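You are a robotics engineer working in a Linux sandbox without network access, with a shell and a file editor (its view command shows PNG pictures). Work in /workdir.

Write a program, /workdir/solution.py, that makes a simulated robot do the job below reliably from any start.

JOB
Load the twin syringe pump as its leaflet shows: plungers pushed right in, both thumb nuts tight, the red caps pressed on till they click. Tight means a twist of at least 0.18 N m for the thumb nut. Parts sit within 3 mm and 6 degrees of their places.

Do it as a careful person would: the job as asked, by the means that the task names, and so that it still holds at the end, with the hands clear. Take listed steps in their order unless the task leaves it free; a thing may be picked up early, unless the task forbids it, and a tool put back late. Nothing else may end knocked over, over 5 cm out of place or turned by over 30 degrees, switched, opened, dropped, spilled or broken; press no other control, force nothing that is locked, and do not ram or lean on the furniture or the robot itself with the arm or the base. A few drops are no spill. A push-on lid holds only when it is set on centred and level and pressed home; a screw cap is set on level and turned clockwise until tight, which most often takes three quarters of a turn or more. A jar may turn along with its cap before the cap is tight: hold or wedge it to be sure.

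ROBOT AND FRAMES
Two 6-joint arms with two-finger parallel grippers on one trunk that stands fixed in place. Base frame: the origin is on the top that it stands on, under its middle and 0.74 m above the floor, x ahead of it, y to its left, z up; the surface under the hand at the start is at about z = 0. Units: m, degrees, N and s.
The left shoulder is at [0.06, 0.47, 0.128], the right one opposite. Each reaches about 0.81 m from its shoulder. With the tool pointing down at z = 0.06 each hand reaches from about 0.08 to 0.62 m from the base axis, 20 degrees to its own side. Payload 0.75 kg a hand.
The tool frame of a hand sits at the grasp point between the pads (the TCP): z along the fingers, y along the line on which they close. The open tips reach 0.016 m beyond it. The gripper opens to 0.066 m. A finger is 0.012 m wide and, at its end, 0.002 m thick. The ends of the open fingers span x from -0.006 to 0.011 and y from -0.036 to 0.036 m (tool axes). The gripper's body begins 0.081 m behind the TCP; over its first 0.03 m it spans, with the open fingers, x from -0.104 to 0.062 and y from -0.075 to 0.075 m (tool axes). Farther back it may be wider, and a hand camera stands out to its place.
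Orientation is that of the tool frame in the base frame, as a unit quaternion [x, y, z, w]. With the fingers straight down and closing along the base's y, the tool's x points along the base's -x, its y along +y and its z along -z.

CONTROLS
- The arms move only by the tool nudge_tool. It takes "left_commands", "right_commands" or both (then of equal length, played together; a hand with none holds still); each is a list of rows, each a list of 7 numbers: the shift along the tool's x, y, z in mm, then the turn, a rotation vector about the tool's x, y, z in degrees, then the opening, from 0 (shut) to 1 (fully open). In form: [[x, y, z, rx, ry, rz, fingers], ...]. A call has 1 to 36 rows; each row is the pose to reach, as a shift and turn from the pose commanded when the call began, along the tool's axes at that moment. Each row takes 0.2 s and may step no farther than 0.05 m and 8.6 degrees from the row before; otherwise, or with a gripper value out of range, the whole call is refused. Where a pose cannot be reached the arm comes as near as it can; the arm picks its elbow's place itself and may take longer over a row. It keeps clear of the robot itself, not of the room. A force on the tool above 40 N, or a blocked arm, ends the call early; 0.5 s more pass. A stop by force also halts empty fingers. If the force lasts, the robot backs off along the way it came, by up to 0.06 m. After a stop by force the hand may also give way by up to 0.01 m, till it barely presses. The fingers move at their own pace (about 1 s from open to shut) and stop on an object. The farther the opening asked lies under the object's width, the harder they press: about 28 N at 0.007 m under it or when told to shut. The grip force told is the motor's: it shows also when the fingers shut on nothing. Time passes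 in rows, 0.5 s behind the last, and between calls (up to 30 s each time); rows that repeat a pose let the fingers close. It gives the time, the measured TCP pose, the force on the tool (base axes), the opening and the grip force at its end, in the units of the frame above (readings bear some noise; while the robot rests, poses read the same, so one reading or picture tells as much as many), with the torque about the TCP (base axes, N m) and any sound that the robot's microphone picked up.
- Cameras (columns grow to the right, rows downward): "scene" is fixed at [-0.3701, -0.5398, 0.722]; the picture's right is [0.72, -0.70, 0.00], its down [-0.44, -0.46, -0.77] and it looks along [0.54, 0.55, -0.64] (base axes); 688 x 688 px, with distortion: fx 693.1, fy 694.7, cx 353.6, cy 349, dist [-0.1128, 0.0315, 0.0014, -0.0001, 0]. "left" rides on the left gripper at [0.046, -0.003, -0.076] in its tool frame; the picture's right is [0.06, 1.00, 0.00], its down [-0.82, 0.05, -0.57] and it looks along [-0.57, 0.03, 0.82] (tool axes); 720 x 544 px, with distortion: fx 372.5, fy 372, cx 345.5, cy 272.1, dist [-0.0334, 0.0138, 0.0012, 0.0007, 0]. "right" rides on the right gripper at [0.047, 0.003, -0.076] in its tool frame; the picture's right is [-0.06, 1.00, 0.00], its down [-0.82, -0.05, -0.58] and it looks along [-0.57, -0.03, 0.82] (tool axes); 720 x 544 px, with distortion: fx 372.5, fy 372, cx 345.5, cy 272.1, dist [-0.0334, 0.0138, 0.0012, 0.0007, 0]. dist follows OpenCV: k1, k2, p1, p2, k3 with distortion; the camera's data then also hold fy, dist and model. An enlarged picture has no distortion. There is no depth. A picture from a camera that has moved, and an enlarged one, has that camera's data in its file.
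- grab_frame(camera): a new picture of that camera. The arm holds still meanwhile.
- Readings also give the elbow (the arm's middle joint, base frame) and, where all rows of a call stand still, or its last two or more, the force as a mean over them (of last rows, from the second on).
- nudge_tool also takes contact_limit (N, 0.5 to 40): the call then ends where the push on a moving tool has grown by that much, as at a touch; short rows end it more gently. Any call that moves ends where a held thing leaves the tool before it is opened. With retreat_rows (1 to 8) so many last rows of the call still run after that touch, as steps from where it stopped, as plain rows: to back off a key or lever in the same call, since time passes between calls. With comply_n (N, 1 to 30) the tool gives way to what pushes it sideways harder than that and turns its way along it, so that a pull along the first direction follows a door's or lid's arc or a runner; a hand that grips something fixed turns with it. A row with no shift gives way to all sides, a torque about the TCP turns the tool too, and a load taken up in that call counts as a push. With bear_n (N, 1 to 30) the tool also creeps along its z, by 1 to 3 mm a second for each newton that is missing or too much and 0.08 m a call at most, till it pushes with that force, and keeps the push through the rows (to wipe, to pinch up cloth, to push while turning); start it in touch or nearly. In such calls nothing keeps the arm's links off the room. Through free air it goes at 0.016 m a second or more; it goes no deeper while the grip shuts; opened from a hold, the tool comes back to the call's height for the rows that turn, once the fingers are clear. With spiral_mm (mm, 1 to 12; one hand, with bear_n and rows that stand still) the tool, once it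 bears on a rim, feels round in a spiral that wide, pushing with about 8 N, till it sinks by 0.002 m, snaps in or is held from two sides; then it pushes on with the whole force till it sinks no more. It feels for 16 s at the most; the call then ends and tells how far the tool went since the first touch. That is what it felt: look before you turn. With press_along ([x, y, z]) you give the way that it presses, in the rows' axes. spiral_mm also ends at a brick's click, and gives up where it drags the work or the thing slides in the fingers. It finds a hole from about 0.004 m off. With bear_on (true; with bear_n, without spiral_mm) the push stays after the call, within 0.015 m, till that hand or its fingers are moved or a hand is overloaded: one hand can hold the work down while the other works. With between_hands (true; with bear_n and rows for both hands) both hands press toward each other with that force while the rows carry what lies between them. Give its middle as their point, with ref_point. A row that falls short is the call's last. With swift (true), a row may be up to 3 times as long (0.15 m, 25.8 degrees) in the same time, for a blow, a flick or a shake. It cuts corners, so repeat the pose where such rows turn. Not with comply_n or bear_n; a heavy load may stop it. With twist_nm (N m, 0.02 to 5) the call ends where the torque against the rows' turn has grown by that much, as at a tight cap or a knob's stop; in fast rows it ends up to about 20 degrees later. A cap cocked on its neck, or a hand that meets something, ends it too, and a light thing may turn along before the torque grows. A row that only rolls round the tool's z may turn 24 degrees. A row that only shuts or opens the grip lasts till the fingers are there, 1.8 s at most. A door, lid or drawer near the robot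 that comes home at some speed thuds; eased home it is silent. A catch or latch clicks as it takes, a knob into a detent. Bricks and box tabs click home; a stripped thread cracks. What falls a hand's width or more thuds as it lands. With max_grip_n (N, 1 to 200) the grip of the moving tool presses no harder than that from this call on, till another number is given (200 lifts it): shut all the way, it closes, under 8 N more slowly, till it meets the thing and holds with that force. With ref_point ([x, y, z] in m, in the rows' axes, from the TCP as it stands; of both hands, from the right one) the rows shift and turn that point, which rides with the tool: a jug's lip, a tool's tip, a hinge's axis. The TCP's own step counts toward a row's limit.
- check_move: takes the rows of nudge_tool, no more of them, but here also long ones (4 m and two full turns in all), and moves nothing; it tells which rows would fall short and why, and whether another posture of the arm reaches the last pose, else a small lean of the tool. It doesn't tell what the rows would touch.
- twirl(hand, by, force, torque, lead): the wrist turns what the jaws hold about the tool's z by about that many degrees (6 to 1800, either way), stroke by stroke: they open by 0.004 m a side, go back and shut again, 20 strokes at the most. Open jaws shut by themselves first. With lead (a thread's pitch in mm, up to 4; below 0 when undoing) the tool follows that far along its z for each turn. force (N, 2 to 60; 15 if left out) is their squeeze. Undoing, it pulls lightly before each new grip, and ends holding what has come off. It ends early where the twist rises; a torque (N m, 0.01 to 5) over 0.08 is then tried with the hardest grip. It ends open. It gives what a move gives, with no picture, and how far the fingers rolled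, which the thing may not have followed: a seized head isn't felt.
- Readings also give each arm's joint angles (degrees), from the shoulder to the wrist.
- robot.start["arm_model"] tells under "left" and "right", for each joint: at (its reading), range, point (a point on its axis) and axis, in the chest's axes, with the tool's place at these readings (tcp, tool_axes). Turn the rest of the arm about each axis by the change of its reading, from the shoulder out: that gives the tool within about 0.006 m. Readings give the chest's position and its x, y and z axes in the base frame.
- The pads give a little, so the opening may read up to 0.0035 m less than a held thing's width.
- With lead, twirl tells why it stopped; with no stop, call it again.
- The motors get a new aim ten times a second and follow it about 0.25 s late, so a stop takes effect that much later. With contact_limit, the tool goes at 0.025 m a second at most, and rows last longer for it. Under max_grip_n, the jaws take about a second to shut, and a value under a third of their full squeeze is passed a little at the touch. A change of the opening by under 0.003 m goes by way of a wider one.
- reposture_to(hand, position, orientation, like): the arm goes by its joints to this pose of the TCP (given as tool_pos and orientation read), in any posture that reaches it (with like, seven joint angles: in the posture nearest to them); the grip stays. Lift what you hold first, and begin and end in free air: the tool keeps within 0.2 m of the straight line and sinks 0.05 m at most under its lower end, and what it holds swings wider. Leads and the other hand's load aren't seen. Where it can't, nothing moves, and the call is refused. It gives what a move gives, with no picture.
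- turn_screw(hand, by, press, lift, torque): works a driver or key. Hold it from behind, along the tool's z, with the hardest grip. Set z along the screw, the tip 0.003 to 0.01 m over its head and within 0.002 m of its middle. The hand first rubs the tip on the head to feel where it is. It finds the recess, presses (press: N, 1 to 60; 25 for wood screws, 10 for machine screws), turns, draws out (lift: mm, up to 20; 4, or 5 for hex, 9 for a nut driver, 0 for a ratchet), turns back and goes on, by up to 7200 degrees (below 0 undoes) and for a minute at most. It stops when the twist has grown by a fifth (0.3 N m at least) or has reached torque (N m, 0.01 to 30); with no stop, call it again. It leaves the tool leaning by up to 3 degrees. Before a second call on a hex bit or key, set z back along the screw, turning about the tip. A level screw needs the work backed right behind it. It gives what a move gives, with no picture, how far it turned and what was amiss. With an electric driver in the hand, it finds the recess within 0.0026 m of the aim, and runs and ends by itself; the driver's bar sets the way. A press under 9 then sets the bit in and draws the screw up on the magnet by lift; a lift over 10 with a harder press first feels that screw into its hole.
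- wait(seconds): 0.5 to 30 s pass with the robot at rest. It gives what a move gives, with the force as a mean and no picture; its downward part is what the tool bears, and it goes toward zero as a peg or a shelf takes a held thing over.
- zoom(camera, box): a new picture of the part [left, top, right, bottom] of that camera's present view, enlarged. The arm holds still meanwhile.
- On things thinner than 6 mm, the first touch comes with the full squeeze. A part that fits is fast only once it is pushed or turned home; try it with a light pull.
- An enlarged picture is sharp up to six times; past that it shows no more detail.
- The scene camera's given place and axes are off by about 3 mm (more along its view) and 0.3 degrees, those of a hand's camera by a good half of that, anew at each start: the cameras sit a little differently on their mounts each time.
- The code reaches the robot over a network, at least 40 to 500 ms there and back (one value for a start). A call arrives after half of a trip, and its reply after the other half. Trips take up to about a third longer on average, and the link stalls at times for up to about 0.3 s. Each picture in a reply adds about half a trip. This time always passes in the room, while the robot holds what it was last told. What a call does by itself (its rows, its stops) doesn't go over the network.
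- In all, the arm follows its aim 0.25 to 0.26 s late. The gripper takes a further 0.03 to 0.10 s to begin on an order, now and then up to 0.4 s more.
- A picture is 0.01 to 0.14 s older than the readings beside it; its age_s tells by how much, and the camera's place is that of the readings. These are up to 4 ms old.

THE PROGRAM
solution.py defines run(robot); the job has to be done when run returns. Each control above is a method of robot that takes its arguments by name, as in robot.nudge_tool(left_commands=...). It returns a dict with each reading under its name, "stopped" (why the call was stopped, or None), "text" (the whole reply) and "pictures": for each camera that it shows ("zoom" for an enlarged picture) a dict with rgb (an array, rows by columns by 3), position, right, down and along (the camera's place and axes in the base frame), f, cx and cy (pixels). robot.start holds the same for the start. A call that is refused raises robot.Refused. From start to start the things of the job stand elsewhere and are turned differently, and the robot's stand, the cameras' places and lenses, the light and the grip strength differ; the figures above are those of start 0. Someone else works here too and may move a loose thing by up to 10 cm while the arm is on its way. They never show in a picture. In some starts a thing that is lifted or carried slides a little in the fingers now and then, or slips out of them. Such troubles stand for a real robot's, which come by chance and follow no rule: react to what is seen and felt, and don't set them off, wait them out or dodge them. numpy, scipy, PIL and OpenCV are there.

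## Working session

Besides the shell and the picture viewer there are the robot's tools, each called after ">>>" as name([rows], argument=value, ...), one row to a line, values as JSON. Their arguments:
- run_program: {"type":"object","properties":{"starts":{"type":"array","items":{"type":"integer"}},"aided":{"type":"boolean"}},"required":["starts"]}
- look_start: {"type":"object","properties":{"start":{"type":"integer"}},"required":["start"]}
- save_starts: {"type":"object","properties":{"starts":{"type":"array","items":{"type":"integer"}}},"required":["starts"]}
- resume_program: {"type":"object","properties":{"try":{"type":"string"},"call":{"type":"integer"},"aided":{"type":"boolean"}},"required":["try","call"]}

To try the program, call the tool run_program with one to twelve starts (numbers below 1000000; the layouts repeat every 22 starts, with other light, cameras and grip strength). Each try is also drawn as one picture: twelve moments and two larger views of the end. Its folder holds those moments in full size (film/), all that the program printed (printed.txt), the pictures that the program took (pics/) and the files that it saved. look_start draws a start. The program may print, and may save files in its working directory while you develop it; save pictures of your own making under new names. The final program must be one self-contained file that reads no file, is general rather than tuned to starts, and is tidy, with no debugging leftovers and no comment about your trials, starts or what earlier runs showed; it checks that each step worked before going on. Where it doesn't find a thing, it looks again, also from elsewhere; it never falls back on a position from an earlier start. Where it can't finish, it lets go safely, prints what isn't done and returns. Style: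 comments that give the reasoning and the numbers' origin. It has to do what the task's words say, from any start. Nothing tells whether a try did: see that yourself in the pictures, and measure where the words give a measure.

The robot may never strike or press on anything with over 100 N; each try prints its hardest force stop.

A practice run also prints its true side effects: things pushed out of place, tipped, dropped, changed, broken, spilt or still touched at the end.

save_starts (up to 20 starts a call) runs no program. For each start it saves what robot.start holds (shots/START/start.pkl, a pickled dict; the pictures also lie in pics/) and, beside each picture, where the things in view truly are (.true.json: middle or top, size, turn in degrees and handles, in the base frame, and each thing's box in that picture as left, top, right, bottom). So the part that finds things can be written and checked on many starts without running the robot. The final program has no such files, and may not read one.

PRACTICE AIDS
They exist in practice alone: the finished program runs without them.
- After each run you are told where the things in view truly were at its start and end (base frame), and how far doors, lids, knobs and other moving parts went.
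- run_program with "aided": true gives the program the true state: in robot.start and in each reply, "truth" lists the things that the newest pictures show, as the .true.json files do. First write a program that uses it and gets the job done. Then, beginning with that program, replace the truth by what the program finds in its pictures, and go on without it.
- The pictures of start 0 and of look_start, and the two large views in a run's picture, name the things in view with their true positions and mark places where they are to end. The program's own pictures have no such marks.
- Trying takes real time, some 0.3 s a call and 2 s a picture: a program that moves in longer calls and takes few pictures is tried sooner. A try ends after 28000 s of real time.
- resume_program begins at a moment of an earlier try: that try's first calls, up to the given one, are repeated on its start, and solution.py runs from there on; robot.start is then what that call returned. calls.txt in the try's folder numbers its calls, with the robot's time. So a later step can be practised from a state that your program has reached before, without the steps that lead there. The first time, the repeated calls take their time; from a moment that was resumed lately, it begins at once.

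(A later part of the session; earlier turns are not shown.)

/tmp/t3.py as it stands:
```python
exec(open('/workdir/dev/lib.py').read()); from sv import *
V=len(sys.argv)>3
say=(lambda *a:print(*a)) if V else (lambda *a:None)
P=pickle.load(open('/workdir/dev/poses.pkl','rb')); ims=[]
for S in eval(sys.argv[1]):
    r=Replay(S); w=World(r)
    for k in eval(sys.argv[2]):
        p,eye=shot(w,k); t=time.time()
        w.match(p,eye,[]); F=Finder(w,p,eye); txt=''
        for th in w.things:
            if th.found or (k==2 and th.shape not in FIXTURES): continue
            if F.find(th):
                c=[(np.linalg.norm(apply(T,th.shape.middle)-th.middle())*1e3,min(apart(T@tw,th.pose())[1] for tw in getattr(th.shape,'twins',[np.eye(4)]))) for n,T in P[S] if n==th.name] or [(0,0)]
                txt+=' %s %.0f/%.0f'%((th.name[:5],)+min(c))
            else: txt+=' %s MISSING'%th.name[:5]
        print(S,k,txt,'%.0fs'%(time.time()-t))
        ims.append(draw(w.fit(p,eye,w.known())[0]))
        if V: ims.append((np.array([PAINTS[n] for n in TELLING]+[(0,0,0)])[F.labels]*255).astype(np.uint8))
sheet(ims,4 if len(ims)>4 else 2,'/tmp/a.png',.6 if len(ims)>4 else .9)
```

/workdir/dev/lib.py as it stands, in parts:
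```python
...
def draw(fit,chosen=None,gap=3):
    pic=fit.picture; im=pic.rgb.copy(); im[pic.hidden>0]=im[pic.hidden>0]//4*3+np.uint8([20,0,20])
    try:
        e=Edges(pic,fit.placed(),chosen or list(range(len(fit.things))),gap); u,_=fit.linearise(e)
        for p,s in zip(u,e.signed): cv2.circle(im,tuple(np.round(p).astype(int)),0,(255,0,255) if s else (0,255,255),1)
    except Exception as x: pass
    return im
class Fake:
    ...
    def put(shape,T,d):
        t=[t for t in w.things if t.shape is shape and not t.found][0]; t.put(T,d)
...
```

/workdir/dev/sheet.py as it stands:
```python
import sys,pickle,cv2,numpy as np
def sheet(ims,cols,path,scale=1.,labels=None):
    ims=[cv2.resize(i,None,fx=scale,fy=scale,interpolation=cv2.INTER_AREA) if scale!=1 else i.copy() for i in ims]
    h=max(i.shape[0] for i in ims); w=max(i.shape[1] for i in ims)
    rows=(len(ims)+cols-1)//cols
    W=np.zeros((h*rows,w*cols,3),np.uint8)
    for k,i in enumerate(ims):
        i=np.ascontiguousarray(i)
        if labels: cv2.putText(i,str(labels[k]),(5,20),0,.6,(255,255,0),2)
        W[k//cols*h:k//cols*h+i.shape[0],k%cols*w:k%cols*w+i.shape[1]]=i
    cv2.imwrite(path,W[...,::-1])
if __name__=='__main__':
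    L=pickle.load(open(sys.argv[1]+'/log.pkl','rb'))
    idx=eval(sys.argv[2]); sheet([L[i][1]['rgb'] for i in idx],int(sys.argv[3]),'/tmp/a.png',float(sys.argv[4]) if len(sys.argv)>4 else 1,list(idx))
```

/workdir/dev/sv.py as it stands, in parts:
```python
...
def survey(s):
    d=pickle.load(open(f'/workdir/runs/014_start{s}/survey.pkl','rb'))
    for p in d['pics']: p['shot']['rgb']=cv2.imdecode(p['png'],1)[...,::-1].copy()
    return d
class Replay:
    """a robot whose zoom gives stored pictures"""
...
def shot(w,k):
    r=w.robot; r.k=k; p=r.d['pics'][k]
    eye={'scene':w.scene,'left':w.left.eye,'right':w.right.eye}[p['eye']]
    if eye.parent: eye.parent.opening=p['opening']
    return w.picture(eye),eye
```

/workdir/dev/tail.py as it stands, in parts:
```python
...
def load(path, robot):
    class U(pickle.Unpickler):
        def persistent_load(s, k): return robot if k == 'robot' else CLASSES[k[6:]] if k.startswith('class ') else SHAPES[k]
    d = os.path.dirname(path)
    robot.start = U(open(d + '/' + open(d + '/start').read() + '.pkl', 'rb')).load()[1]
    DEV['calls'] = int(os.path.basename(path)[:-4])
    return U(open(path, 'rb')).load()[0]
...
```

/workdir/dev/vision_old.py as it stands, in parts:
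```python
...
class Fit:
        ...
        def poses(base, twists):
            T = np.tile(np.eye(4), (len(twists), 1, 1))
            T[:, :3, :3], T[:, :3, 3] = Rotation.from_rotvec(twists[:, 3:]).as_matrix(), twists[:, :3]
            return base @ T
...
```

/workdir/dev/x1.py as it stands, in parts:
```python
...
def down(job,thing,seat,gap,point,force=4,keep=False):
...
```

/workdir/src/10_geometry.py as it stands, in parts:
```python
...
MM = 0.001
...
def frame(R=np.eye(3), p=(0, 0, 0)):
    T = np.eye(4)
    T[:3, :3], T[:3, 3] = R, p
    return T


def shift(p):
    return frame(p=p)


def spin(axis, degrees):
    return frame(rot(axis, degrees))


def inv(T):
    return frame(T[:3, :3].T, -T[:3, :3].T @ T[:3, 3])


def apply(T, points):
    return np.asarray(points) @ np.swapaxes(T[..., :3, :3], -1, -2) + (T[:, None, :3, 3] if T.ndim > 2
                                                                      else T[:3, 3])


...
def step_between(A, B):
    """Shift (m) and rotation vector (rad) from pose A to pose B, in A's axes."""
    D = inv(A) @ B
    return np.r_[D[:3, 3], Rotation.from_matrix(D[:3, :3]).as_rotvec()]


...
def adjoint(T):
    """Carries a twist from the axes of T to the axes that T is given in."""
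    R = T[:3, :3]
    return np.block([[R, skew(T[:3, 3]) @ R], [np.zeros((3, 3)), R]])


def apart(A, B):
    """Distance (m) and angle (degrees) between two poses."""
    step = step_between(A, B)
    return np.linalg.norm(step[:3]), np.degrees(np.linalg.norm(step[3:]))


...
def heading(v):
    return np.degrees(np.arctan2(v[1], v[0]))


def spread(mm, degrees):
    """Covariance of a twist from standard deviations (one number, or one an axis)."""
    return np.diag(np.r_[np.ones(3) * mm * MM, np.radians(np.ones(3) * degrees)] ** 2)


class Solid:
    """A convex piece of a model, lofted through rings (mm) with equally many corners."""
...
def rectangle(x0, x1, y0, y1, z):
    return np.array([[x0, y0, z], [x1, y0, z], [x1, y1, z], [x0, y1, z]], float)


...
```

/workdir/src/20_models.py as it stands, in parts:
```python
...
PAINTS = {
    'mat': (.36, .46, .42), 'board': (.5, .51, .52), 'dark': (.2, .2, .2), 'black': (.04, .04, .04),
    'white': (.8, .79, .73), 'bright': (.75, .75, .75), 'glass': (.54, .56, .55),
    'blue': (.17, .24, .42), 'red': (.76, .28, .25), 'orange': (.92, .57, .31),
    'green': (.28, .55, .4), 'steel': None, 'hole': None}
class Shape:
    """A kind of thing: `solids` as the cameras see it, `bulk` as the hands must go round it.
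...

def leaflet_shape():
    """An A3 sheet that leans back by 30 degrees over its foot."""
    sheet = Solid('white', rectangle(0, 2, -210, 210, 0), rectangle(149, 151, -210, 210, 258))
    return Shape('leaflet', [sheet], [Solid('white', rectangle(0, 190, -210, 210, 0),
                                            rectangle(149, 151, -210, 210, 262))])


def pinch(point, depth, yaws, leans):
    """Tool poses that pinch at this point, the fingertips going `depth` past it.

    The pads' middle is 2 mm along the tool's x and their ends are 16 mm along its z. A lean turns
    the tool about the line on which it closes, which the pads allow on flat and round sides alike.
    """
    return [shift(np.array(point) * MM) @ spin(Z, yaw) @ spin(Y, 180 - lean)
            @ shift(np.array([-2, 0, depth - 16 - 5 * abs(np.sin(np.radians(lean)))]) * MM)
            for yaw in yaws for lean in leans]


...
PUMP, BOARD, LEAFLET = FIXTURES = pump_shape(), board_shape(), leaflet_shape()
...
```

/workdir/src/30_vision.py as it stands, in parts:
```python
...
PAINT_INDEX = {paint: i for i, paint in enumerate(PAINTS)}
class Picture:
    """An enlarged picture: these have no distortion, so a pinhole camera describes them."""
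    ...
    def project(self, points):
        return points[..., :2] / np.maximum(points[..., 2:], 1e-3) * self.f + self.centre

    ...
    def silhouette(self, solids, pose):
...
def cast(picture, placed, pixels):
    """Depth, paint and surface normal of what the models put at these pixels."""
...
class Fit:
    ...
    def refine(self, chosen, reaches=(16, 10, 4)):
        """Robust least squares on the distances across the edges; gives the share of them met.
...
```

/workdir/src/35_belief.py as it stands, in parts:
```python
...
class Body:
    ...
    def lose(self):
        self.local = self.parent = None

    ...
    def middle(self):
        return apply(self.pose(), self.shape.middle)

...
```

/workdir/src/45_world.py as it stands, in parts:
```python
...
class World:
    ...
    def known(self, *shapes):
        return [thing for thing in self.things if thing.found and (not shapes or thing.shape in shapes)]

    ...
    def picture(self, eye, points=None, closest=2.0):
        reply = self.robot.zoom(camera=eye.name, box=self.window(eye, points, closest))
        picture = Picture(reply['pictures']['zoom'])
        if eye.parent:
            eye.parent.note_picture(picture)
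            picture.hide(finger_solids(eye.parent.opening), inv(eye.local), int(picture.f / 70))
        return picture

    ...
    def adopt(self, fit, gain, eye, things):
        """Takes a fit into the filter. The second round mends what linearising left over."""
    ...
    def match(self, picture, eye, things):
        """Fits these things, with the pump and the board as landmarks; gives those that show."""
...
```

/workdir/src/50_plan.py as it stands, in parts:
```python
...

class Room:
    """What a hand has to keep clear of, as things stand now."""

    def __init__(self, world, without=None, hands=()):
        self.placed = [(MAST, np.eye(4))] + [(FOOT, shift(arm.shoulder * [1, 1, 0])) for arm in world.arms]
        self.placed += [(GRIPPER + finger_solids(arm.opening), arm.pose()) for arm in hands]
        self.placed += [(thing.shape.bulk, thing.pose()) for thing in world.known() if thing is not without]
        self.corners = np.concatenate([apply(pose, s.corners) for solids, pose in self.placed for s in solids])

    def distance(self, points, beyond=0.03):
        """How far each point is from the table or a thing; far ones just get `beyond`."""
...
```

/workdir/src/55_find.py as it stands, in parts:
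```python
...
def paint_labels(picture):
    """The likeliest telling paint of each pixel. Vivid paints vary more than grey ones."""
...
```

View /tmp/a.png

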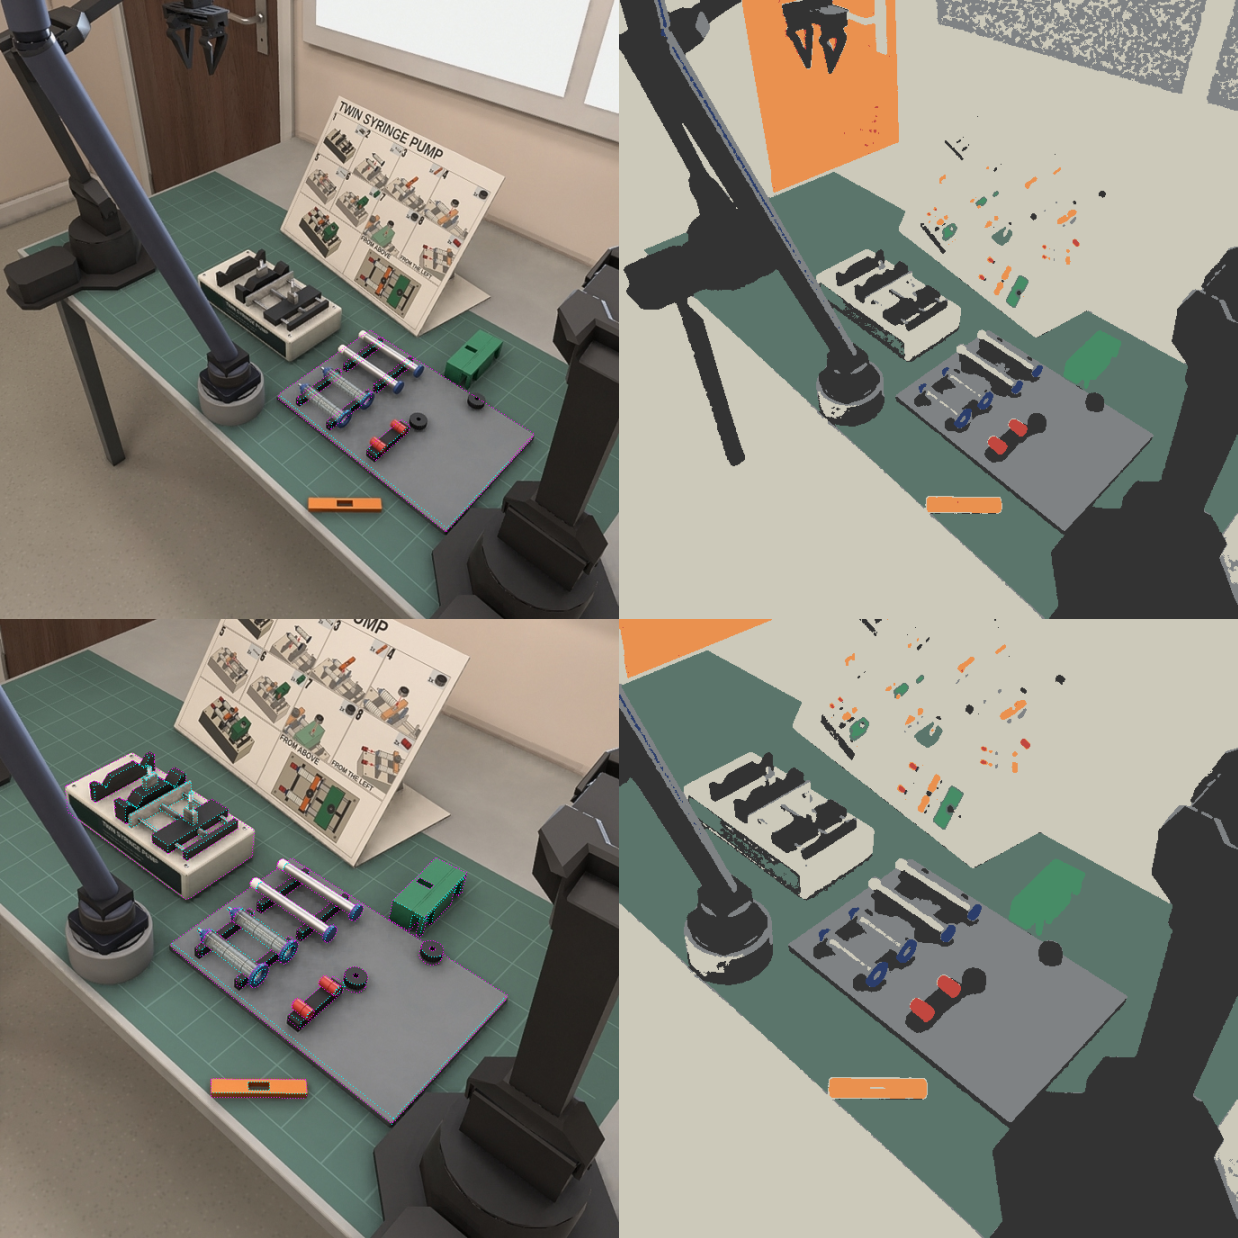

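```bash
cd /workdir && cat > /tmp/t2.py <<'E'
exec(open('/workdir/dev/lib.py').read()); from sv import *
ims=[]
for S,(x,y,a) in ((1,(.3627,.0131,-.565)),(5,(.378,.1122,.525))):
    p=Picture(survey(S)['pics'][2]['shot']); T=inv(p.given)@shift([x,y,0])@spin(Z,a)
    v,u=np.mgrid[298:0:-.5,210:-210:-.5]*MM
    P=np.stack([v*.5,u,v*.866],-1); px=p.project(apply(T,P.reshape(-1,3))).reshape(*u.shape,2).astype(np.float32)
    im=cv2.remap(p.rgb,px,None,cv2.INTER_CUBIC); ims.append(im)
    q=Picture(dict(survey(S)['pics'][2]['shot'],rgb=im)); L=paint_labels(q)
    for name in('green','orange'):
        n,lab,st,_=cv2.connectedComponentsWithStats((L==TELLING.index(name)).astype(np.uint8))
        print(name,[(210-(s[0]+s[2])/2,210-s[0]/2,298-(s[1]+s[3])/2,298-s[1]/2,s[4]//4) for s in st[1:].tolist() if s[4]>600])
sheet(ims,2,'/tmp/a.png',.8)
E
python /tmp/t2.py
```

```text
green [(24.5, 44.5, 135.0, 155.5, 238), (62.5, 93.0, 43.0, 79.0, 528), (-143.5, -119.5, 14.5, 70.5, 1009)]
orange [(-59.0, -40.5, 208.0, 233.5, 200), (-163.5, -137.5, 183.0, 216.0, 310), (-99.5, -87.0, 45.5, 72.0, 268), (-99.5, -87.0, 13.5, 39.5, 262)]
green [(25.0, 47.0, 129.0, 154.5, 292), (63.5, 96.0, 40.5, 78.0, 605), (-143.5, -117.5, 11.0, 69.5, 1137)]
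orange [(-58.5, -38.5, 206.0, 233.0, 233), (-164.0, -136.0, 179.5, 215.5, 423), (147.5, 167.5, 130.0, 153.5, 195), (-19.0, 3.0, 102.0, 137.0, 283), (99.0, 121.5, 55.5, 84.0, 274), (-99.0, -85.0, 10.5, 70.5, 644)]
```

View /tmp/a.png

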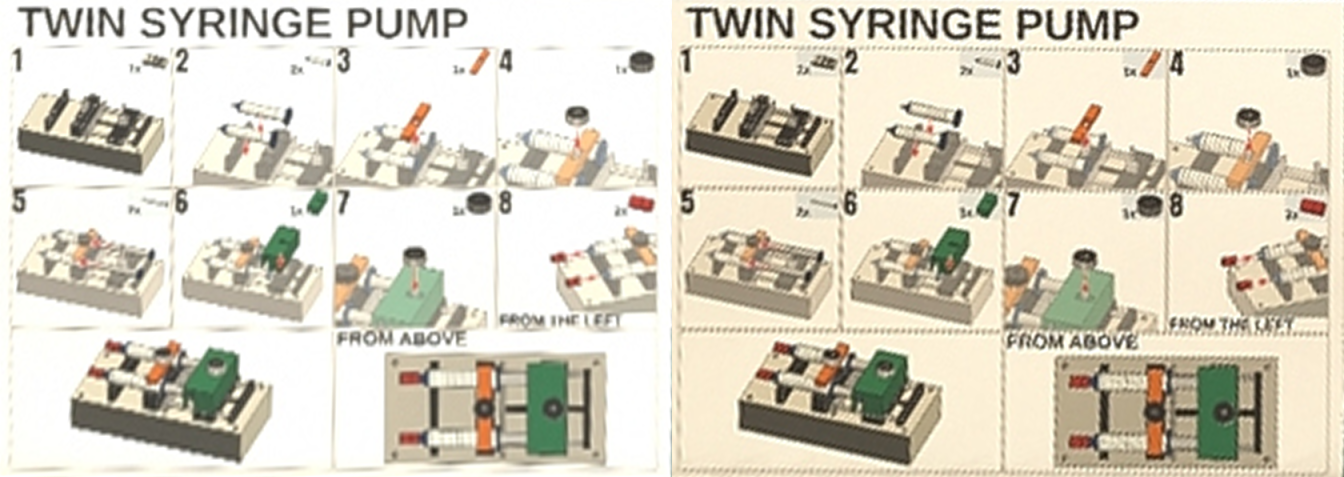

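```bash
cd /workdir && python - <<'E'
p='src/20_models.py'; s=open(p).read()
a=s.index("def leaflet_shape"); b=s.index("def pinch")
s=s[:a]+'''def leaflet_shape():
    """An A3 sheet that leans back by 30 degrees over its foot; its two green drawings mark it."""
    def slab(paint, y0, y1, low, high, front):
        return Solid(paint, *[rectangle(v / 2 + front, v / 2 + front + 1, y0, y1, v * .866) for v in (low, high)])
    return Shape('leaflet', [slab('white', -210, 210, 0, 298, 0), slab('green', -143, -119, 13, 70, -.3),
                             slab('green', 65, 93, 45, 76, -.3)],
                 [Solid('white', rectangle(0, 190, -210, 210, 0), rectangle(149, 151, -210, 210, 262))])


'''+s[b:]
open(p,'w').write(s)
E
cat > src/55_find.py <<'E'
# ----------------------------------------------------------------------------------------------
# Finding: every way in which a thing could lie is scored by colour; edges then confirm the best.
# ----------------------------------------------------------------------------------------------

# The paints that colour alone tells apart, common ones first; the first three are grounds.
TELLING = ('mat', 'board', 'white', 'dark', 'blue', 'red', 'orange', 'green')
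LABELS = np.array([TELLING.index(name) if name in TELLING else -1
                   for name in ({'bright': 'white'}.get(paint, paint) for paint in PAINTS)])


def tint(rgb):
    """Brightness and two colour ratios, as logarithms; the 0.04 keeps the grain of dark parts down."""
    red, green, blue = np.moveaxis(np.log(np.asarray(rgb, np.float32) + 0.04), -1, 0)
    return np.stack([(red + green + blue) / 3, red - green, blue - green], -1)


def paint_labels(picture):
    """The likeliest telling paint of each pixel. Vivid paints vary more than grey ones."""
    seen = tint(cv2.blur(picture.rgb, (3, 3)) / 255)
    misfits = []
    for paint in tint([PAINTS[name] for name in TELLING]):
        vivid = 0.05 + 0.22 * np.hypot(*paint[1:])
        misfits.append((((seen - paint) / np.float32([0.45, vivid, vivid])) ** 2).sum(2) + 4 * np.log(vivid))
    return np.where(picture.hidden > 0, -1, np.argmin(misfits, 0))


def swatch(shape, rest):
    """Sample points of a lying shape: within each telling paint, and on a ring just outside it."""
    rng = np.random.default_rng(0)
    cell = np.abs(apply(rest, shape.corners)[:, :2]).max() / 50
    above = Picture(dict(rgb=np.zeros((160, 160, 3)), f=5 / cell, cx=80, cy=80, position=5 * Z,
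                         right=X, down=-Y, along=-Z))
    pixels = np.indices((160, 160))[::-1].reshape(2, -1).T
    depth, paint, _ = cast(above, [(shape.solids, inv(above.given) @ rest)], pixels)
    top = np.maximum(5 - depth, 0).reshape(160, 160)
    points = np.c_[(pixels - 80) * [cell, -cell], np.maximum(top.ravel() - 3 * MM, 0)]
    label = np.where(np.isfinite(depth), LABELS[paint], -1)
    inside = {k: rng.choice(points[label == k], 32) for k in np.unique(label[label >= 0])}
    margin = min(int(3 * MM / cell) + 3, 20)
    near, far = (cv2.dilate(top, cv2.getStructuringElement(cv2.MORPH_ELLIPSE, (2 * m + 1,) * 2)).ravel()
                 for m in (margin, margin + 2))
    return inside, rng.choice(np.c_[points[:, :2], far][(far > 0) & (near == 0)], 32)


def lay(places, points):
    """Points of a lying shape at each of many places (x, y, z, yaw in rad)."""
    x, y, z, yaw = places.T[..., None].astype(np.float32)
    u, v, w = points.T.astype(np.float32)
    return np.stack([x + np.cos(yaw) * u - np.sin(yaw) * v, y + np.sin(yaw) * u + np.cos(yaw) * v, z + w], -1)


class Finder:
    """Looks for things in one picture."""

    def __init__(self, world, picture, eye):
        self.world, self.picture, self.eye = world, picture, eye
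        self.labels = paint_labels(picture)

    def evidence(self, label):
        """Where the picture shows a paint that no known thing accounts for."""
        shown = self.labels == label
        for thing in self.world.known():
            same = [solid for solid in thing.shape.solids
                    if LABELS[PAINT_INDEX[solid.paint]] == label or thing.shape is LEAFLET]
            shown &= self.picture.silhouette(same, inv(self.eye.pose()) @ thing.pose()) == 0
        return shown

    def sampler(self, mask, blur):
        """A function that reads the mask, blurred by so many metres of the table, at points."""
        view, scale = inv(self.eye.pose()).astype(np.float32), self.picture.f / (1.2 * self.eye.pose()[2, 3])
        width = int(3 * blur * scale) | 3
        image = np.pad(cv2.blur(mask.astype(np.float32), (width, width)), 1)

        def read(points):
            u = np.clip(self.picture.project(apply(view, points)) + 1.5, 0, self.picture.size + 1).astype(int)
            return image[u[..., 1], u[..., 0]]
        return read

    def guesses(self, shape, rest, floor):
        """The best few (score, pose) of a shape that rests in this way on whatever is under it."""
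        rng = np.random.default_rng(0)
        inside, ring = swatch(shape, rest)
        size = np.ptp(apply(rest, shape.corners)[:, :2], axis=0)
        step = np.clip(size.min() / 4, 0.004, 0.016)
        turn = min(2 * step / size.max(), 0.5)
        masks = [self.evidence(k) for k in inside] + [np.isin(self.labels, [k for k in range(3) if k not in inside])]
        feet = np.concatenate(list(inside.values()))

        def score(places, blur, every=1):
            *paints, ground = [self.sampler(mask, blur) for mask in masks]
            places[:, 2] = 0 if shape in FIXTURES else floor(lay(places, feet[::2 * every])).max(1)
            shares = [read(lay(places, points[::every])).mean(1) for read, points in zip(paints, inside.values())]
            # Seen aslant, the thing itself may hide a point of the ring or its foot, but not both.
            around = np.maximum(*[ground(lay(places, ring[::every] * [1, 1, up])) for up in (0, 1)]).mean(1)
            return np.prod(shares, 0) ** (1 / len(shares)) * (0.3 + 0.7 * around) * (places[:, 2] < 0.12)

        # A first sieve: the centre of the shape's rarest paint has to fall near pixels of that paint.
        centre = inside[max(inside)].mean(0)
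        grid = np.mgrid[tuple(slice(*ends, step) for ends in TABLE.T)].reshape(2, -1).T
        grid = np.c_[grid, centre[2] + floor(grid) * (shape not in FIXTURES)]
        promise = self.sampler(masks[-2], max(inside[max(inside)].std(0).max(), step))(grid)
        promise *= 0.1 + self.sampler(masks[-1], size.max() / 1.5)(grid)
        grid = grid[np.argsort(-promise)[:min((promise > 0.002).sum(), 1500)]]
        if not len(grid):
            return []
        yaws = np.arange(0, 2 * np.pi, turn)
        places = np.c_[np.repeat(grid, len(yaws), 0), np.tile(yaws, len(grid))]
        places[:, :2] = lay(places, -centre[None])[:, 0, :2]
        places = places[np.argsort(-score(places, step / 2.5, 4))[:2000]]
        for share, count in ((0.4, 24), (0.2, 10), (0.1, 6), (0, 4)):
            scores, kept = score(places, max(share * step, 1.5 * MM)), []
            order = np.argsort(-scores)
            while len(order) and len(kept) < count:
                kept.append(order[0])
                away = places[order] - places[order[0]]
                order = order[np.hypot(*away[:, :2].T) + np.abs(np.sin(away[:, 3] / 2)) * size.max() > 3 * step]
            if share:
                places = np.repeat(places[kept], 80, 0)
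                places += share * rng.standard_normal(places.shape) * [step, step, 0, turn]
        return [(scores[k], shift(places[k, :3]) @ spin(Z, np.degrees(places[k, 3])) @ rest) for k in kept]

    def find(self, thing):
        """Gives a lost thing the pose that this picture bears out best, if any does."""
        shape, floor = thing.shape, Room(self.world).floor()
        # Things mostly lie the usual way up: another rest has to show clearly better.
        guesses = sorted([(score - 0.1 * (k > 0), pose) for k, rest in enumerate(shape.rests)
                          for score, pose in self.guesses(shape, rest, floor)], key=lambda guess: -guess[0])
        doubt = spread([60, 60, .2], [.05, .05, 15]) if shape in FIXTURES else spread([60, 60, 6], [5, 5, 15])
        best = None
        for colour, pose in guesses[:6]:
            if colour < max(0.2, 0.6 * guesses[0][0]):
                break
            own = adjoint(frame(pose[:3, :3].T, shape.middle))
            thing.put(pose, own @ doubt @ own.T)
            fit, gain = self.world.fit(self.picture, self.eye, [thing], self.world.known())
            merit = fit.refine([0]) + 0.5 * colour
            say('   guess', thing.name, 'colour %.2f support %.2f/%d' % (colour, fit.support[0], fit.count[0]), thing.middle() * 1e3, '%.0f' % heading(pose[:3, 0]))
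            if fit.support[0] > 0.55 and fit.count[0] > 8 and (best is None or merit > best[0]):
                best = merit, pose, own @ doubt @ own.T, fit, gain
        thing.lose()
        if best:
            thing.put(*best[1:3])
            self.world.adopt(*best[3:], self.eye, [thing])
        return thing.found
E
python - <<'E'
p='/workdir/src/50_plan.py'; s=open(p).read()
s=s.replace('''

class Room:''','''
TABLE = np.array([[-0.12, -0.62], [0.62, 0.62]])  # the corners of what the hands can reach of it


class Room:''')
open(p,'w').write(s)
E
export OMP_NUM_THREADS=1 OPENBLAS_NUM_THREADS=1; (python /tmp/t3.py "range(6)" [2,3] > /tmp/o1 & python /tmp/t3.py "range(6,11)" [2,3] > /tmp/o2; wait); cat /tmp/o1 /tmp/o2
```

```text
0 2  pump 1/0 board 13/0 leafl MISSING 2s
0 3  leafl MISSING barre 8/1 barre 8/1 plung 8/0 plung 8/0 clamp 9/1 yoke 13/1 cap 10/173 cap 9/179 thumb 10/2 thumb 12/3 9s
1 2  pump 4/0 board MISSING leafl 0/0 2s
1 3  board 5/0 barre 6/3 barre 5/2 plung 7/4 plung MISSING clamp 5/1 yoke 5/2 cap 5/176 cap 5/176 thumb MISSING thumb MISSING 7s
2 2  pump 7/0 board 5/0 leafl MISSING 2s
2 3  leafl MISSING barre 9/4 barre 9/4 plung 7/3 plung 128/179 clamp 5/2 yoke 5/1 cap 5/175 cap 5/175 thumb MISSING thumb MISSING 8s
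3 2  pump 8/0 board 9/0 leafl 0/0 2s
3 3  barre 21/1 barre 21/0 plung 20/1 plung 21/1 clamp 21/4 yoke 21/1 cap 21/1 cap 21/3 thumb 22/3 thumb 22/3 5s
4 2  pump 3/0 board MISSING leafl 0/0 2s
4 3  board MISSING barre 21/1 barre 21/1 plung 24/1 plung 24/1 clamp 7/3 yoke 13/1 cap 27/178 cap 27/1 thumb MISSING thumb MISSING 7s
5 2  pump 2/0 board 3/0 leafl 0/0 2s
5 3  barre 15/3 barre 15/3 plung 13/1 plung 14/1 clamp 15/4 yoke 15/1 cap 14/180 cap 14/179 thumb 379/89 thumb MISSING 6s
6 2  pump 1/0 board MISSING leafl 0/0 3s
6 3  board MISSING barre 22/1 barre 22/1 plung 25/1 plung 25/1 clamp 6/2 yoke MISSING cap 28/177 cap 28/179 thumb 13/7 thumb 9/1 10s
7 2  pump 1/0 board 1/0 leafl MISSING 2s
7 3  leafl MISSING barre 5/2 barre 5/1 plung 5/2 plung 5/1 clamp 4/2 yoke 4/1 cap 4/4 cap 4/2 thumb 4/4 thumb 4/5 7s
8 2  pump 5/0 board MISSING leafl MISSING 3s
8 3  board 10/0 leafl MISSING barre 10/5 barre 10/5 plung 9/3 plung 9/3 clamp 11/7 yoke 12/1 cap 10/177 cap 10/176 thumb 12/5 thumb 11/3 9s
9 2  pump 3/0 board 4/0 leafl 0/0 2s
9 3  barre 10/3 barre 10/2 plung 8/1 plung 8/1 clamp 9/4 yoke 12/2 cap 9/1 cap 9/0 thumb MISSING thumb MISSING 5s
10 2  pump 2/0 board 7/0 leafl MISSING 2s
10 3  leafl MISSING barre 12/1 barre 12/1 plung 11/1 plung 11/1 clamp 12/8 yoke 13/0 cap 12/7 cap MISSING thumb 13/2 thumb 14/7 7s
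```

```bash
cd /workdir && export OMP_NUM_THREADS=1 OPENBLAS_NUM_THREADS=1; python /tmp/t3.py [1,8] [2,3] v | grep -E "board|leaf|thumb|plung" | cut -c1-110 | head -70
```

```text
   guess board colour 0.49 support 0.09/256 [  68.19 -413.63   12.25] 147
   guess board colour 0.47 support 0.10/251 [ 114.12 -346.26   12.25] 161
   guess board colour 0.46 support 0.10/240 [ 103.21 -387.25   12.25] 140
   guess board colour 0.45 support 0.15/244 [ 144.15 -383.75   12.25] 131
   guess leaflet colour 0.57 support 0.57/146 [325.45 -47.73 131.  ] -179
   guess leaflet colour 0.54 support 0.29/135 [349.81 -54.53 131.  ] -170
   guess leaflet colour 0.52 support 0.23/136 [368.75 -56.41 131.  ] -161
   guess leaflet colour 0.51 support 0.36/134 [399.99 -69.85 131.  ] 177
1 2  pump 4/0 board MISSING leafl 0/0 2s
   guess board colour 0.63 support 0.75/441 [ 158.15 -208.47   12.25] 2
   guess board colour 0.47 support 0.07/441 [ 112.46 -348.81   12.25] 161
   guess board colour 0.44 support 0.09/360 [ 103.07 -383.34   12.25] 137
   guess board colour 0.44 support 0.07/382 [ 142.47 -384.06   12.25] 130
   guess plunger colour 0.56 support 0.77/56 [ 176.02 -119.68   33.47] 1
   guess plunger colour 0.41 support 0.75/56 [ 169.85 -120.78   33.47] 11
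   guess thumb nut colour 0.83 support 0.26/19 [ 441.02 -558.95    6.7 ] -75
   guess thumb nut colour 0.81 support 0.30/19 [ 440.3  -558.35    6.7 ] 152
   guess thumb nut colour 0.81 support 0.29/16 [ 437.   -553.23   13.  ] -138
   guess thumb nut colour 0.78 support 0.27/19 [ 442.82 -555.55    6.7 ] 69
   guess thumb nut colour 0.77 support 0.39/17 [ 441.2  -548.49   13.  ] -171
   guess thumb nut colour 0.76 support 0.24/18 [ 434.84 -558.22   13.  ] -108
   guess thumb nut colour 0.83 support 0.26/19 [ 441.02 -558.95    6.7 ] -75
   guess thumb nut colour 0.81 support 0.30/19 [ 440.3  -558.35    6.7 ] 152
   guess thumb nut colour 0.81 support 0.29/16 [ 437.   -553.23   13.  ] -138
   guess thumb nut colour 0.78 support 0.27/19 [ 442.82 -555.55    6.7 ] 69
   guess thumb nut colour 0.77 support 0.39/17 [ 441.2  -548.49   13.  ] -171
   guess thumb nut colour 0.76 support 0.24/18 [ 434.84 -558.22   13.  ] -108
1 3  board 5/0 barre 6/3 barre 5/2 plung 7/4 plung MISSING clamp 5/1 yoke 5/2 cap 5/176 cap 5/176 thumb MISSIN
   guess board colour 0.50 support 0.13/265 [-77.64 121.65  12.25] 168
   guess board colour 0.50 support 0.13/263 [-94.3  123.78  12.25] -177
   guess board colour 0.48 support 0.18/256 [-66.09  97.81  12.25] -106
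   guess board colour 0.47 support 0.09/263 [-105.03  136.81   12.25] -164
   guess leaflet colour 0.55 support 0.36/134 [358.82  -6.02 131.  ] -175
   guess leaflet colour 0.52 support 0.17/150 [ 256.45 -141.83  131.  ] 143
   guess leaflet colour 0.48 support 0.10/183 [ 156.28 -265.88  131.  ] 66
   guess leaflet colour 0.48 support 0.10/184 [ 185.56 -279.57  131.  ] 53
8 2  pump 5/0 board MISSING leafl MISSING 2s
   guess board colour 0.49 support 0.77/376 [ 166.54 -210.39   12.25] 2
   guess board colour 0.43 support 0.13/404 [ 150.86 -141.79   12.25] -12
   guess board colour 0.37 support 0.40/389 [ 166.76 -144.97   12.25] 3
   guess board colour 0.35 support 0.11/392 [ 198.16 -166.74   12.25] 32
   guess leaflet colour 0.52 support 0.15/247 [ 259.27 -138.89  131.  ] 141
   guess leaflet colour 0.48 support 0.16/256 [ 274.53 -161.07  131.  ] 153
   guess leaflet colour 0.48 support 0.14/246 [ 234.59 -147.05  131.  ] 148
   guess leaflet colour 0.47 support 0.08/308 [ 135.31 -271.9   131.  ] 77
   guess plunger colour 0.53 support 0.87/53 [ 194.05 -119.03   33.44] -1
   guess plunger colour 0.53 support 0.89/54 [ 243.79 -118.59   33.44] -0
   guess plunger colour 0.43 support 0.39/52 [ 261.61 -237.25   19.02] -168
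   guess plunger colour 0.42 support 0.87/53 [ 186.12 -119.8    33.44] 7
   guess plunger colour 0.53 support 0.87/53 [ 194.21 -118.76   33.44] -0
   guess plunger colour 0.42 support 0.87/53 [ 186.64 -119.86   33.44] 8
   guess plunger colour 0.41 support 0.24/54 [ 204.93 -238.35   19.02] -173
   guess plunger colour 0.39 support 0.87/54 [ 201.01 -119.38   33.44] -9
   guess thumb nut colour 0.92 support 0.67/18 [ 287.98 -325.35   16.73] -117
   guess thumb nut colour 0.92 support 0.70/17 [ 291.6  -327.13    6.7 ] 153
   guess thumb nut colour 0.90 support 0.65/19 [ 287.95 -325.49   16.73] -18
   guess thumb nut colour 0.90 support 0.71/18 [ 293.03 -327.86    6.7 ] 61
   guess thumb nut colour 0.82 support 0.51/14 [ 286.2  -324.38   23.03] 30
   guess thumb nut colour 0.82 support 0.71/15 [ 290.61 -325.34   13.  ] 79
   guess thumb nut colour 0.76 support 0.86/20 [ 174.07 -218.64   16.73] 4
   guess thumb nut colour 0.75 support 0.18/22 [ -87.51 -432.81    6.7 ] 64
   guess thumb nut colour 0.75 support 0.20/21 [ -88.47 -436.48    6.7 ] -132
   guess thumb nut colour 0.74 support 0.23/22 [  24.14 -377.94   26.7 ] 101
   guess thumb nut colour 0.64 support 0.11/21 [ -85.3  -432.08   13.  ] 99
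   guess thumb nut colour 0.64 support 0.12/17 [ -83.55 -434.8    13.  ] -70
8 3  board 10/0 leafl MISSING barre 10/5 barre 10/5 plung 9/3 plung 9/3 clamp 11/7 yoke 12/1 cap 10/177 cap 10
```

View /tmp/a.png

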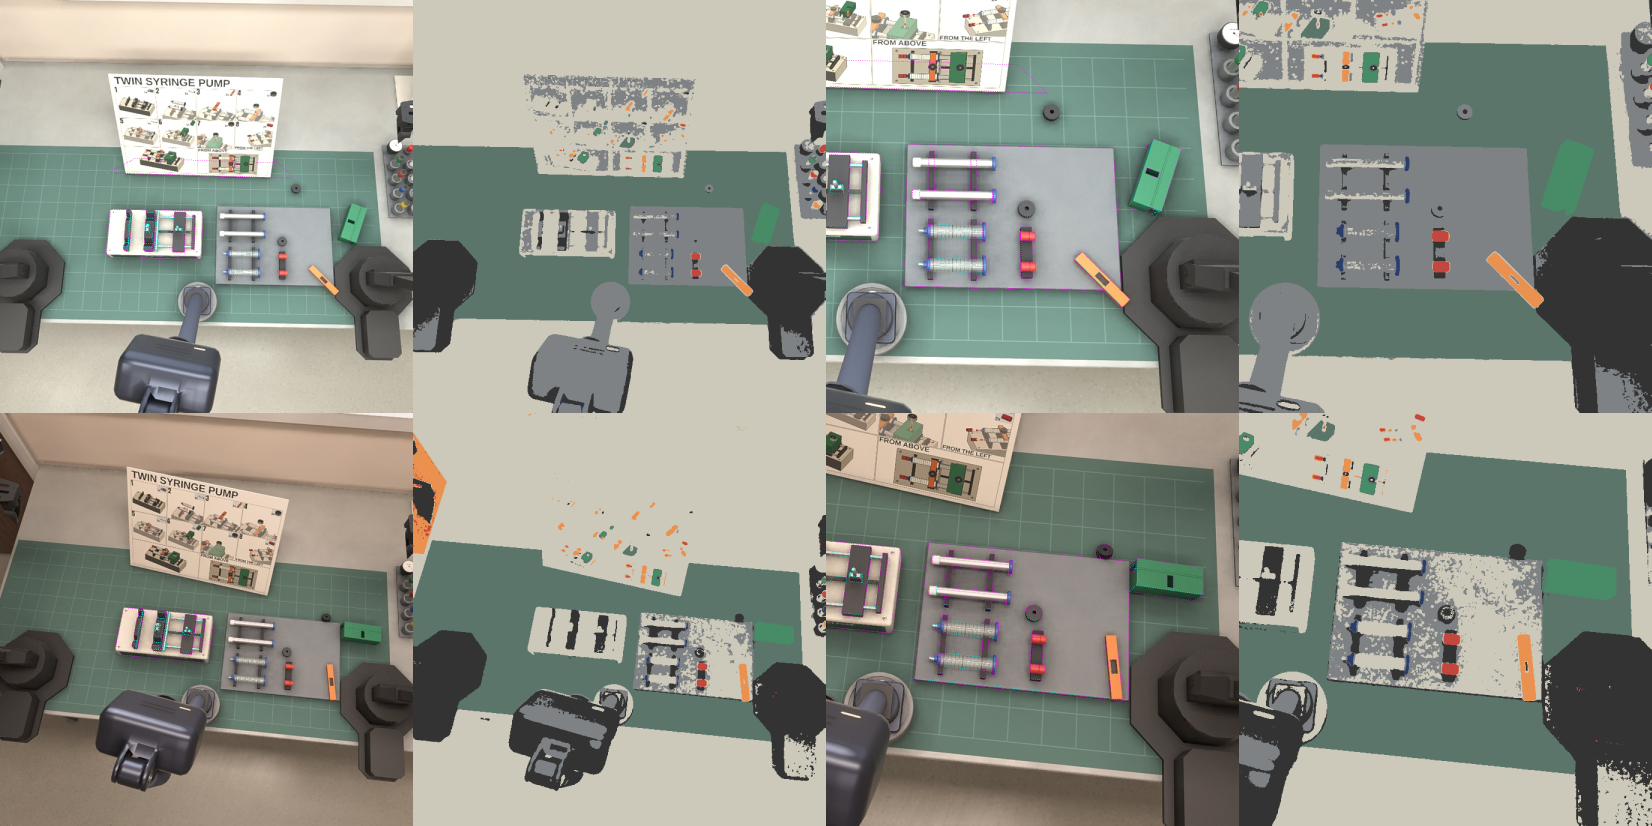

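```bash
cd /workdir && python - <<'E'
p='src/55_find.py'; s=open(p).read()
a=s.index("def paint_labels"); b=s.index("def swatch")
s=s[:a]+'''def paint_labels(picture):
    """The likeliest telling paint of each pixel, the mat being the measure of the light."""
    seen, paints = tint(cv2.blur(picture.rgb, (3, 3)) / 255), tint([PAINTS[name] for name in TELLING])
    mat = (np.abs(seen - paints[0]) < [0.7, 0.11, 0.11]).all(2) & (picture.hidden == 0)
    if mat.mean() > 0.02:
        seen += paints[0] - np.median(seen[mat], 0)
    # Vivid paints vary more in their ratios than grey ones.
    vivid = 0.07 + 0.2 * np.hypot(*paints[:, 1:].T)
    misfits = [(((seen - paint) / np.float32([0.4, v, v])) ** 2).sum(2) + 3 * np.log(v) for paint, v in zip(paints, vivid)]
    labels = np.argmin(misfits, 0)
    # Greys go by brightness alone: against the mat the board is at +0.2, and dark things at -0.25 or less.
    greys = np.array([3, 1, 2])[np.digitize(seen[..., 0] - paints[0, 0], [-0.08, 0.4])]
    return np.where(picture.hidden > 0, -1, np.where(np.isin(labels, [1, 2, 3]), greys, labels))


'''+s[b:]
s=s.replace("* size.max() > 3 * step]","* size.max()\n                              > max(3 * step, size.max() / 4)]")
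s=s.replace("(0.1, 6), (0, 4))","(0.1, 6), (0, 6))")
open(p,'w').write(s)
p='src/20_models.py'; s=open(p).read()
s=s.replace("slab('green', 65, 93, 45, 76, -.3)],","slab('green', 65, 93, 45, 76, -.3), slab('orange', -99, -86, 12, 71, -.3)],")
s=s.replace("its two green drawings mark it","its drawings' green and orange mark it")
open(p,'w').write(s)
E
export OMP_NUM_THREADS=1 OPENBLAS_NUM_THREADS=1; (python /tmp/t3.py "range(6)" [2,3] > /tmp/o1 & python /tmp/t3.py "range(6,11)" [2,3] > /tmp/o2; wait); cat /tmp/o1 /tmp/o2
```

```text
0 2  pump 2/0 board 13/0 leafl 0/0 3s
0 3  barre 12/1 barre 12/1 plung 12/1 plung 12/1 clamp 12/1 yoke 15/1 cap 13/176 cap 13/178 thumb 14/4 thumb 15/4 8s
1 2  pump 4/0 board 3/0 leafl 0/0 3s
1 3  barre 12/2 barre 12/3 plung 12/4 plung 12/4 clamp 13/1 yoke 13/2 cap 12/176 cap 12/176 thumb 13/4 thumb 13/4 7s
2 2  pump 7/0 board 5/0 leafl 0/0 3s
2 3  barre 10/5 barre 11/5 plung 9/4 plung 9/3 clamp 9/2 yoke 10/1 cap 9/174 cap 9/175 thumb 9/2 thumb 13/7 7s
3 2  pump 8/0 board 9/0 leafl 0/0 3s
3 3  barre 21/0 barre 21/1 plung 21/1 plung 21/1 clamp 22/4 yoke 22/1 cap 22/3 cap 22/2 thumb 22/4 thumb 23/2 7s
4 2  pump 3/0 board 8/0 leafl 0/0 3s
4 3  barre 11/1 barre 11/1 plung 10/1 plung 10/1 clamp 8/3 yoke 7/1 cap 8/176 cap 8/175 thumb 8/4 thumb MISSING 8s
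5 2  pump 3/0 board 3/0 leafl 0/0 2s
5 3  barre 15/3 barre 15/4 plung 13/1 plung 13/1 clamp 14/4 yoke 14/1 cap 14/1 cap 14/7 thumb 14/2 thumb 14/3 6s
6 2  pump 1/0 board 15/1 leafl 0/0 3s
6 3  barre 10/2 barre 10/2 plung 9/1 plung 9/1 clamp 10/4 yoke MISSING cap 12/178 cap 11/179 thumb 11/1 thumb 12/4 9s
7 2  pump 1/0 board 2/0 leafl 0/0 3s
7 3  barre 10/3 barre 10/4 plung 9/2 plung 9/2 clamp 9/2 yoke 9/1 cap 9/3 cap 9/177 thumb 10/3 thumb 10/2 7s
8 2  pump 5/0 board 7/0 leafl 0/0 3s
8 3  barre 18/5 barre 18/3 plung 17/3 plung 17/4 clamp 20/7 yoke 21/1 cap 18/177 cap 18/176 thumb 19/3 thumb 19/5 9s
9 2  pump 3/0 board 4/0 leafl 0/0 3s
9 3  barre 13/3 barre 13/2 plung 12/1 plung 12/1 clamp 12/4 yoke 15/3 cap 13/1 cap 13/3 thumb 13/3 thumb 13/5 8s
10 2  pump 2/0 board 8/0 leafl 0/0 3s
10 3  barre 12/1 barre 12/2 plung 11/1 plung 11/1 clamp 10/8 yoke 10/0 cap 10/4 cap 10/3 thumb 10/2 thumb 10/1 7s
```

```bash
cd /workdir && cat > /tmp/t4.py <<'E'
exec(open('/workdir/dev/lib.py').read()); from sv import *
say=lambda *a:None
P=pickle.load(open('/workdir/dev/poses.pkl','rb')); ims=[]
for S in (0,3,8):
    r=Replay(S); w=World(r); c0=w.scene.pose().copy()
    def rep(tag): print(S,tag,'cam',step_between(c0,w.scene.pose())*np.r_[1e3,1e3,1e3,57.3,57.3,57.3],*[(t.middle()-apply(dict(P[S])[t.name],t.shape.middle))*1e3 for t in w.known(PUMP,BOARD)])
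    p,eye=shot(w,2); F=Finder(w,p,eye); print(apart(p.given,c0),p.f,p.centre)
    for t in w.things[:3]: F.find(t); rep(t.name)
    ims.append(draw(w.fit(p,eye,w.known())[0])[150:620,150:620])
    p,eye=shot(w,3); print(apart(p.given,c0),p.f,p.centre); w.match(p,eye,[]); rep('match')
    F=Finder(w,p,eye)
    for t in w.things[3:7]: F.find(t); rep(t.name)
sheet(ims,3,'/tmp/a.png',1.2)
E
export OMP_NUM_THREADS=1 OPENBLAS_NUM_THREADS=1; python /tmp/t4.py
```

```text
(np.float64(0.0), np.float64(0.0)) 686.1 [339.5 335.8]
0 pump cam [ 0.   -1.23 -2.95  0.26  0.02 -0.03] [-0.76  1.39 -0.04]
0 board cam [-0.04 -2.65 -6.26  0.45  0.49 -0.61] [ 9.67  0.64 -0.01] [13.39  0.05  0.01]
0 leaflet cam [ -0.24  -4.6  -10.79   0.06   0.53  -0.71] [ 3.89 -5.74 -0.04] [ 9.09 -5.16 -0.01]
(np.float64(0.0), np.float64(0.0)) 901.9 [230.4 225.2]
0 match cam [ 0.6  -5.38 -8.7   0.19  0.65 -0.88] [ 9.65 -4.78 -0.03] [15.07 -4.58 -0.07]
0 barrel cam [ 0.6  -5.4  -8.75  0.19  0.65 -0.88] [ 9.64 -4.81 -0.03] [15.06 -4.61 -0.07]
0 barrel cam [ 0.61 -5.43 -8.81  0.18  0.65 -0.88] [ 9.63 -4.85 -0.03] [15.05 -4.66 -0.07]
0 plunger cam [ 0.61 -5.43 -8.82  0.18  0.65 -0.88] [ 9.65 -4.88 -0.03] [15.06 -4.69 -0.07]
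0 plunger cam [ 0.62 -5.44 -8.86  0.18  0.66 -0.88] [ 9.65 -4.91 -0.03] [15.06 -4.73 -0.07]
(np.float64(0.0), np.float64(0.0)) 852.4 [348.4 329.4]
3 pump cam [ 0.    0.55  3.65 -0.14  0.1  -0.04] [ 4.49 -6.5  -0.  ]
3 board cam [-0.    0.41  2.73 -0.15  0.13 -0.05] [ 4.51 -7.12 -0.  ] [ 5.5  -7.42 -0.02]
3 leaflet cam [-0.05  1.54  9.94  0.05  0.45 -0.2 ] [ 11.92 -13.55  -0.02] [ 13.78 -12.81  -0.04]
(np.float64(0.0), np.float64(0.0)) 1402.9 [196.4 146.1]
3 match cam [-0.22  1.04  8.13  0.13  0.55 -0.27] [ 15.24 -14.43  -0.02] [ 17.3  -14.5   -0.06]
3 barrel cam [-0.22  1.02  8.03  0.12  0.55 -0.27] [ 15.15 -14.54  -0.02] [ 17.22 -14.62  -0.06]
3 barrel cam [-0.22  1.    7.93  0.12  0.55 -0.27] [ 15.11 -14.64  -0.02] [ 17.17 -14.73  -0.06]
3 plunger cam [-0.21  0.99  7.89  0.12  0.55 -0.27] [ 15.1  -14.69  -0.02] [ 17.17 -14.79  -0.06]
3 plunger cam [-0.21  0.99  7.84  0.11  0.56 -0.27] [ 15.08 -14.75  -0.02] [ 17.16 -14.85  -0.06]
(np.float64(0.0), np.float64(0.0)) 696.4 [379.8 333.8]
8 pump cam [ 0.01 -0.75 -5.67  0.12  0.05 -0.02] [ 4.07 -3.24 -0.02]
8 board cam [ 0.01 -0.9  -6.78  0.15  0.04 -0.02] [ 4.78 -2.84 -0.01] [ 6.56 -2.26 -0.02]
8 leaflet cam [-0.03  0.02 -0.03  0.29  0.39 -0.15] [  7.5  -10.3   -0.05] [10.13 -8.77 -0.06]
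(np.float64(0.0), np.float64(0.0)) 1251.1 [170.1 217.5]
8 match cam [ 0.27 -0.97 -1.44  0.45  0.53 -0.18] [ 11.98 -12.35  -0.04] [ 14.45 -11.95  -0.11]
8 barrel cam [ 0.28 -0.98 -1.47  0.45  0.53 -0.18] [ 11.95 -12.34  -0.04] [ 14.41 -11.94  -0.11]
8 barrel cam [ 0.28 -1.01 -1.57  0.45  0.52 -0.18] [ 11.84 -12.33  -0.04] [ 14.29 -11.94  -0.11]
8 plunger cam [ 0.28 -1.02 -1.62  0.44  0.52 -0.18] [ 11.82 -12.32  -0.04] [ 14.26 -11.94  -0.11]
8 plunger cam [ 0.29 -1.04 -1.68  0.44  0.52 -0.18] [ 11.77 -12.3   -0.04] [ 14.2  -11.92  -0.11]
```

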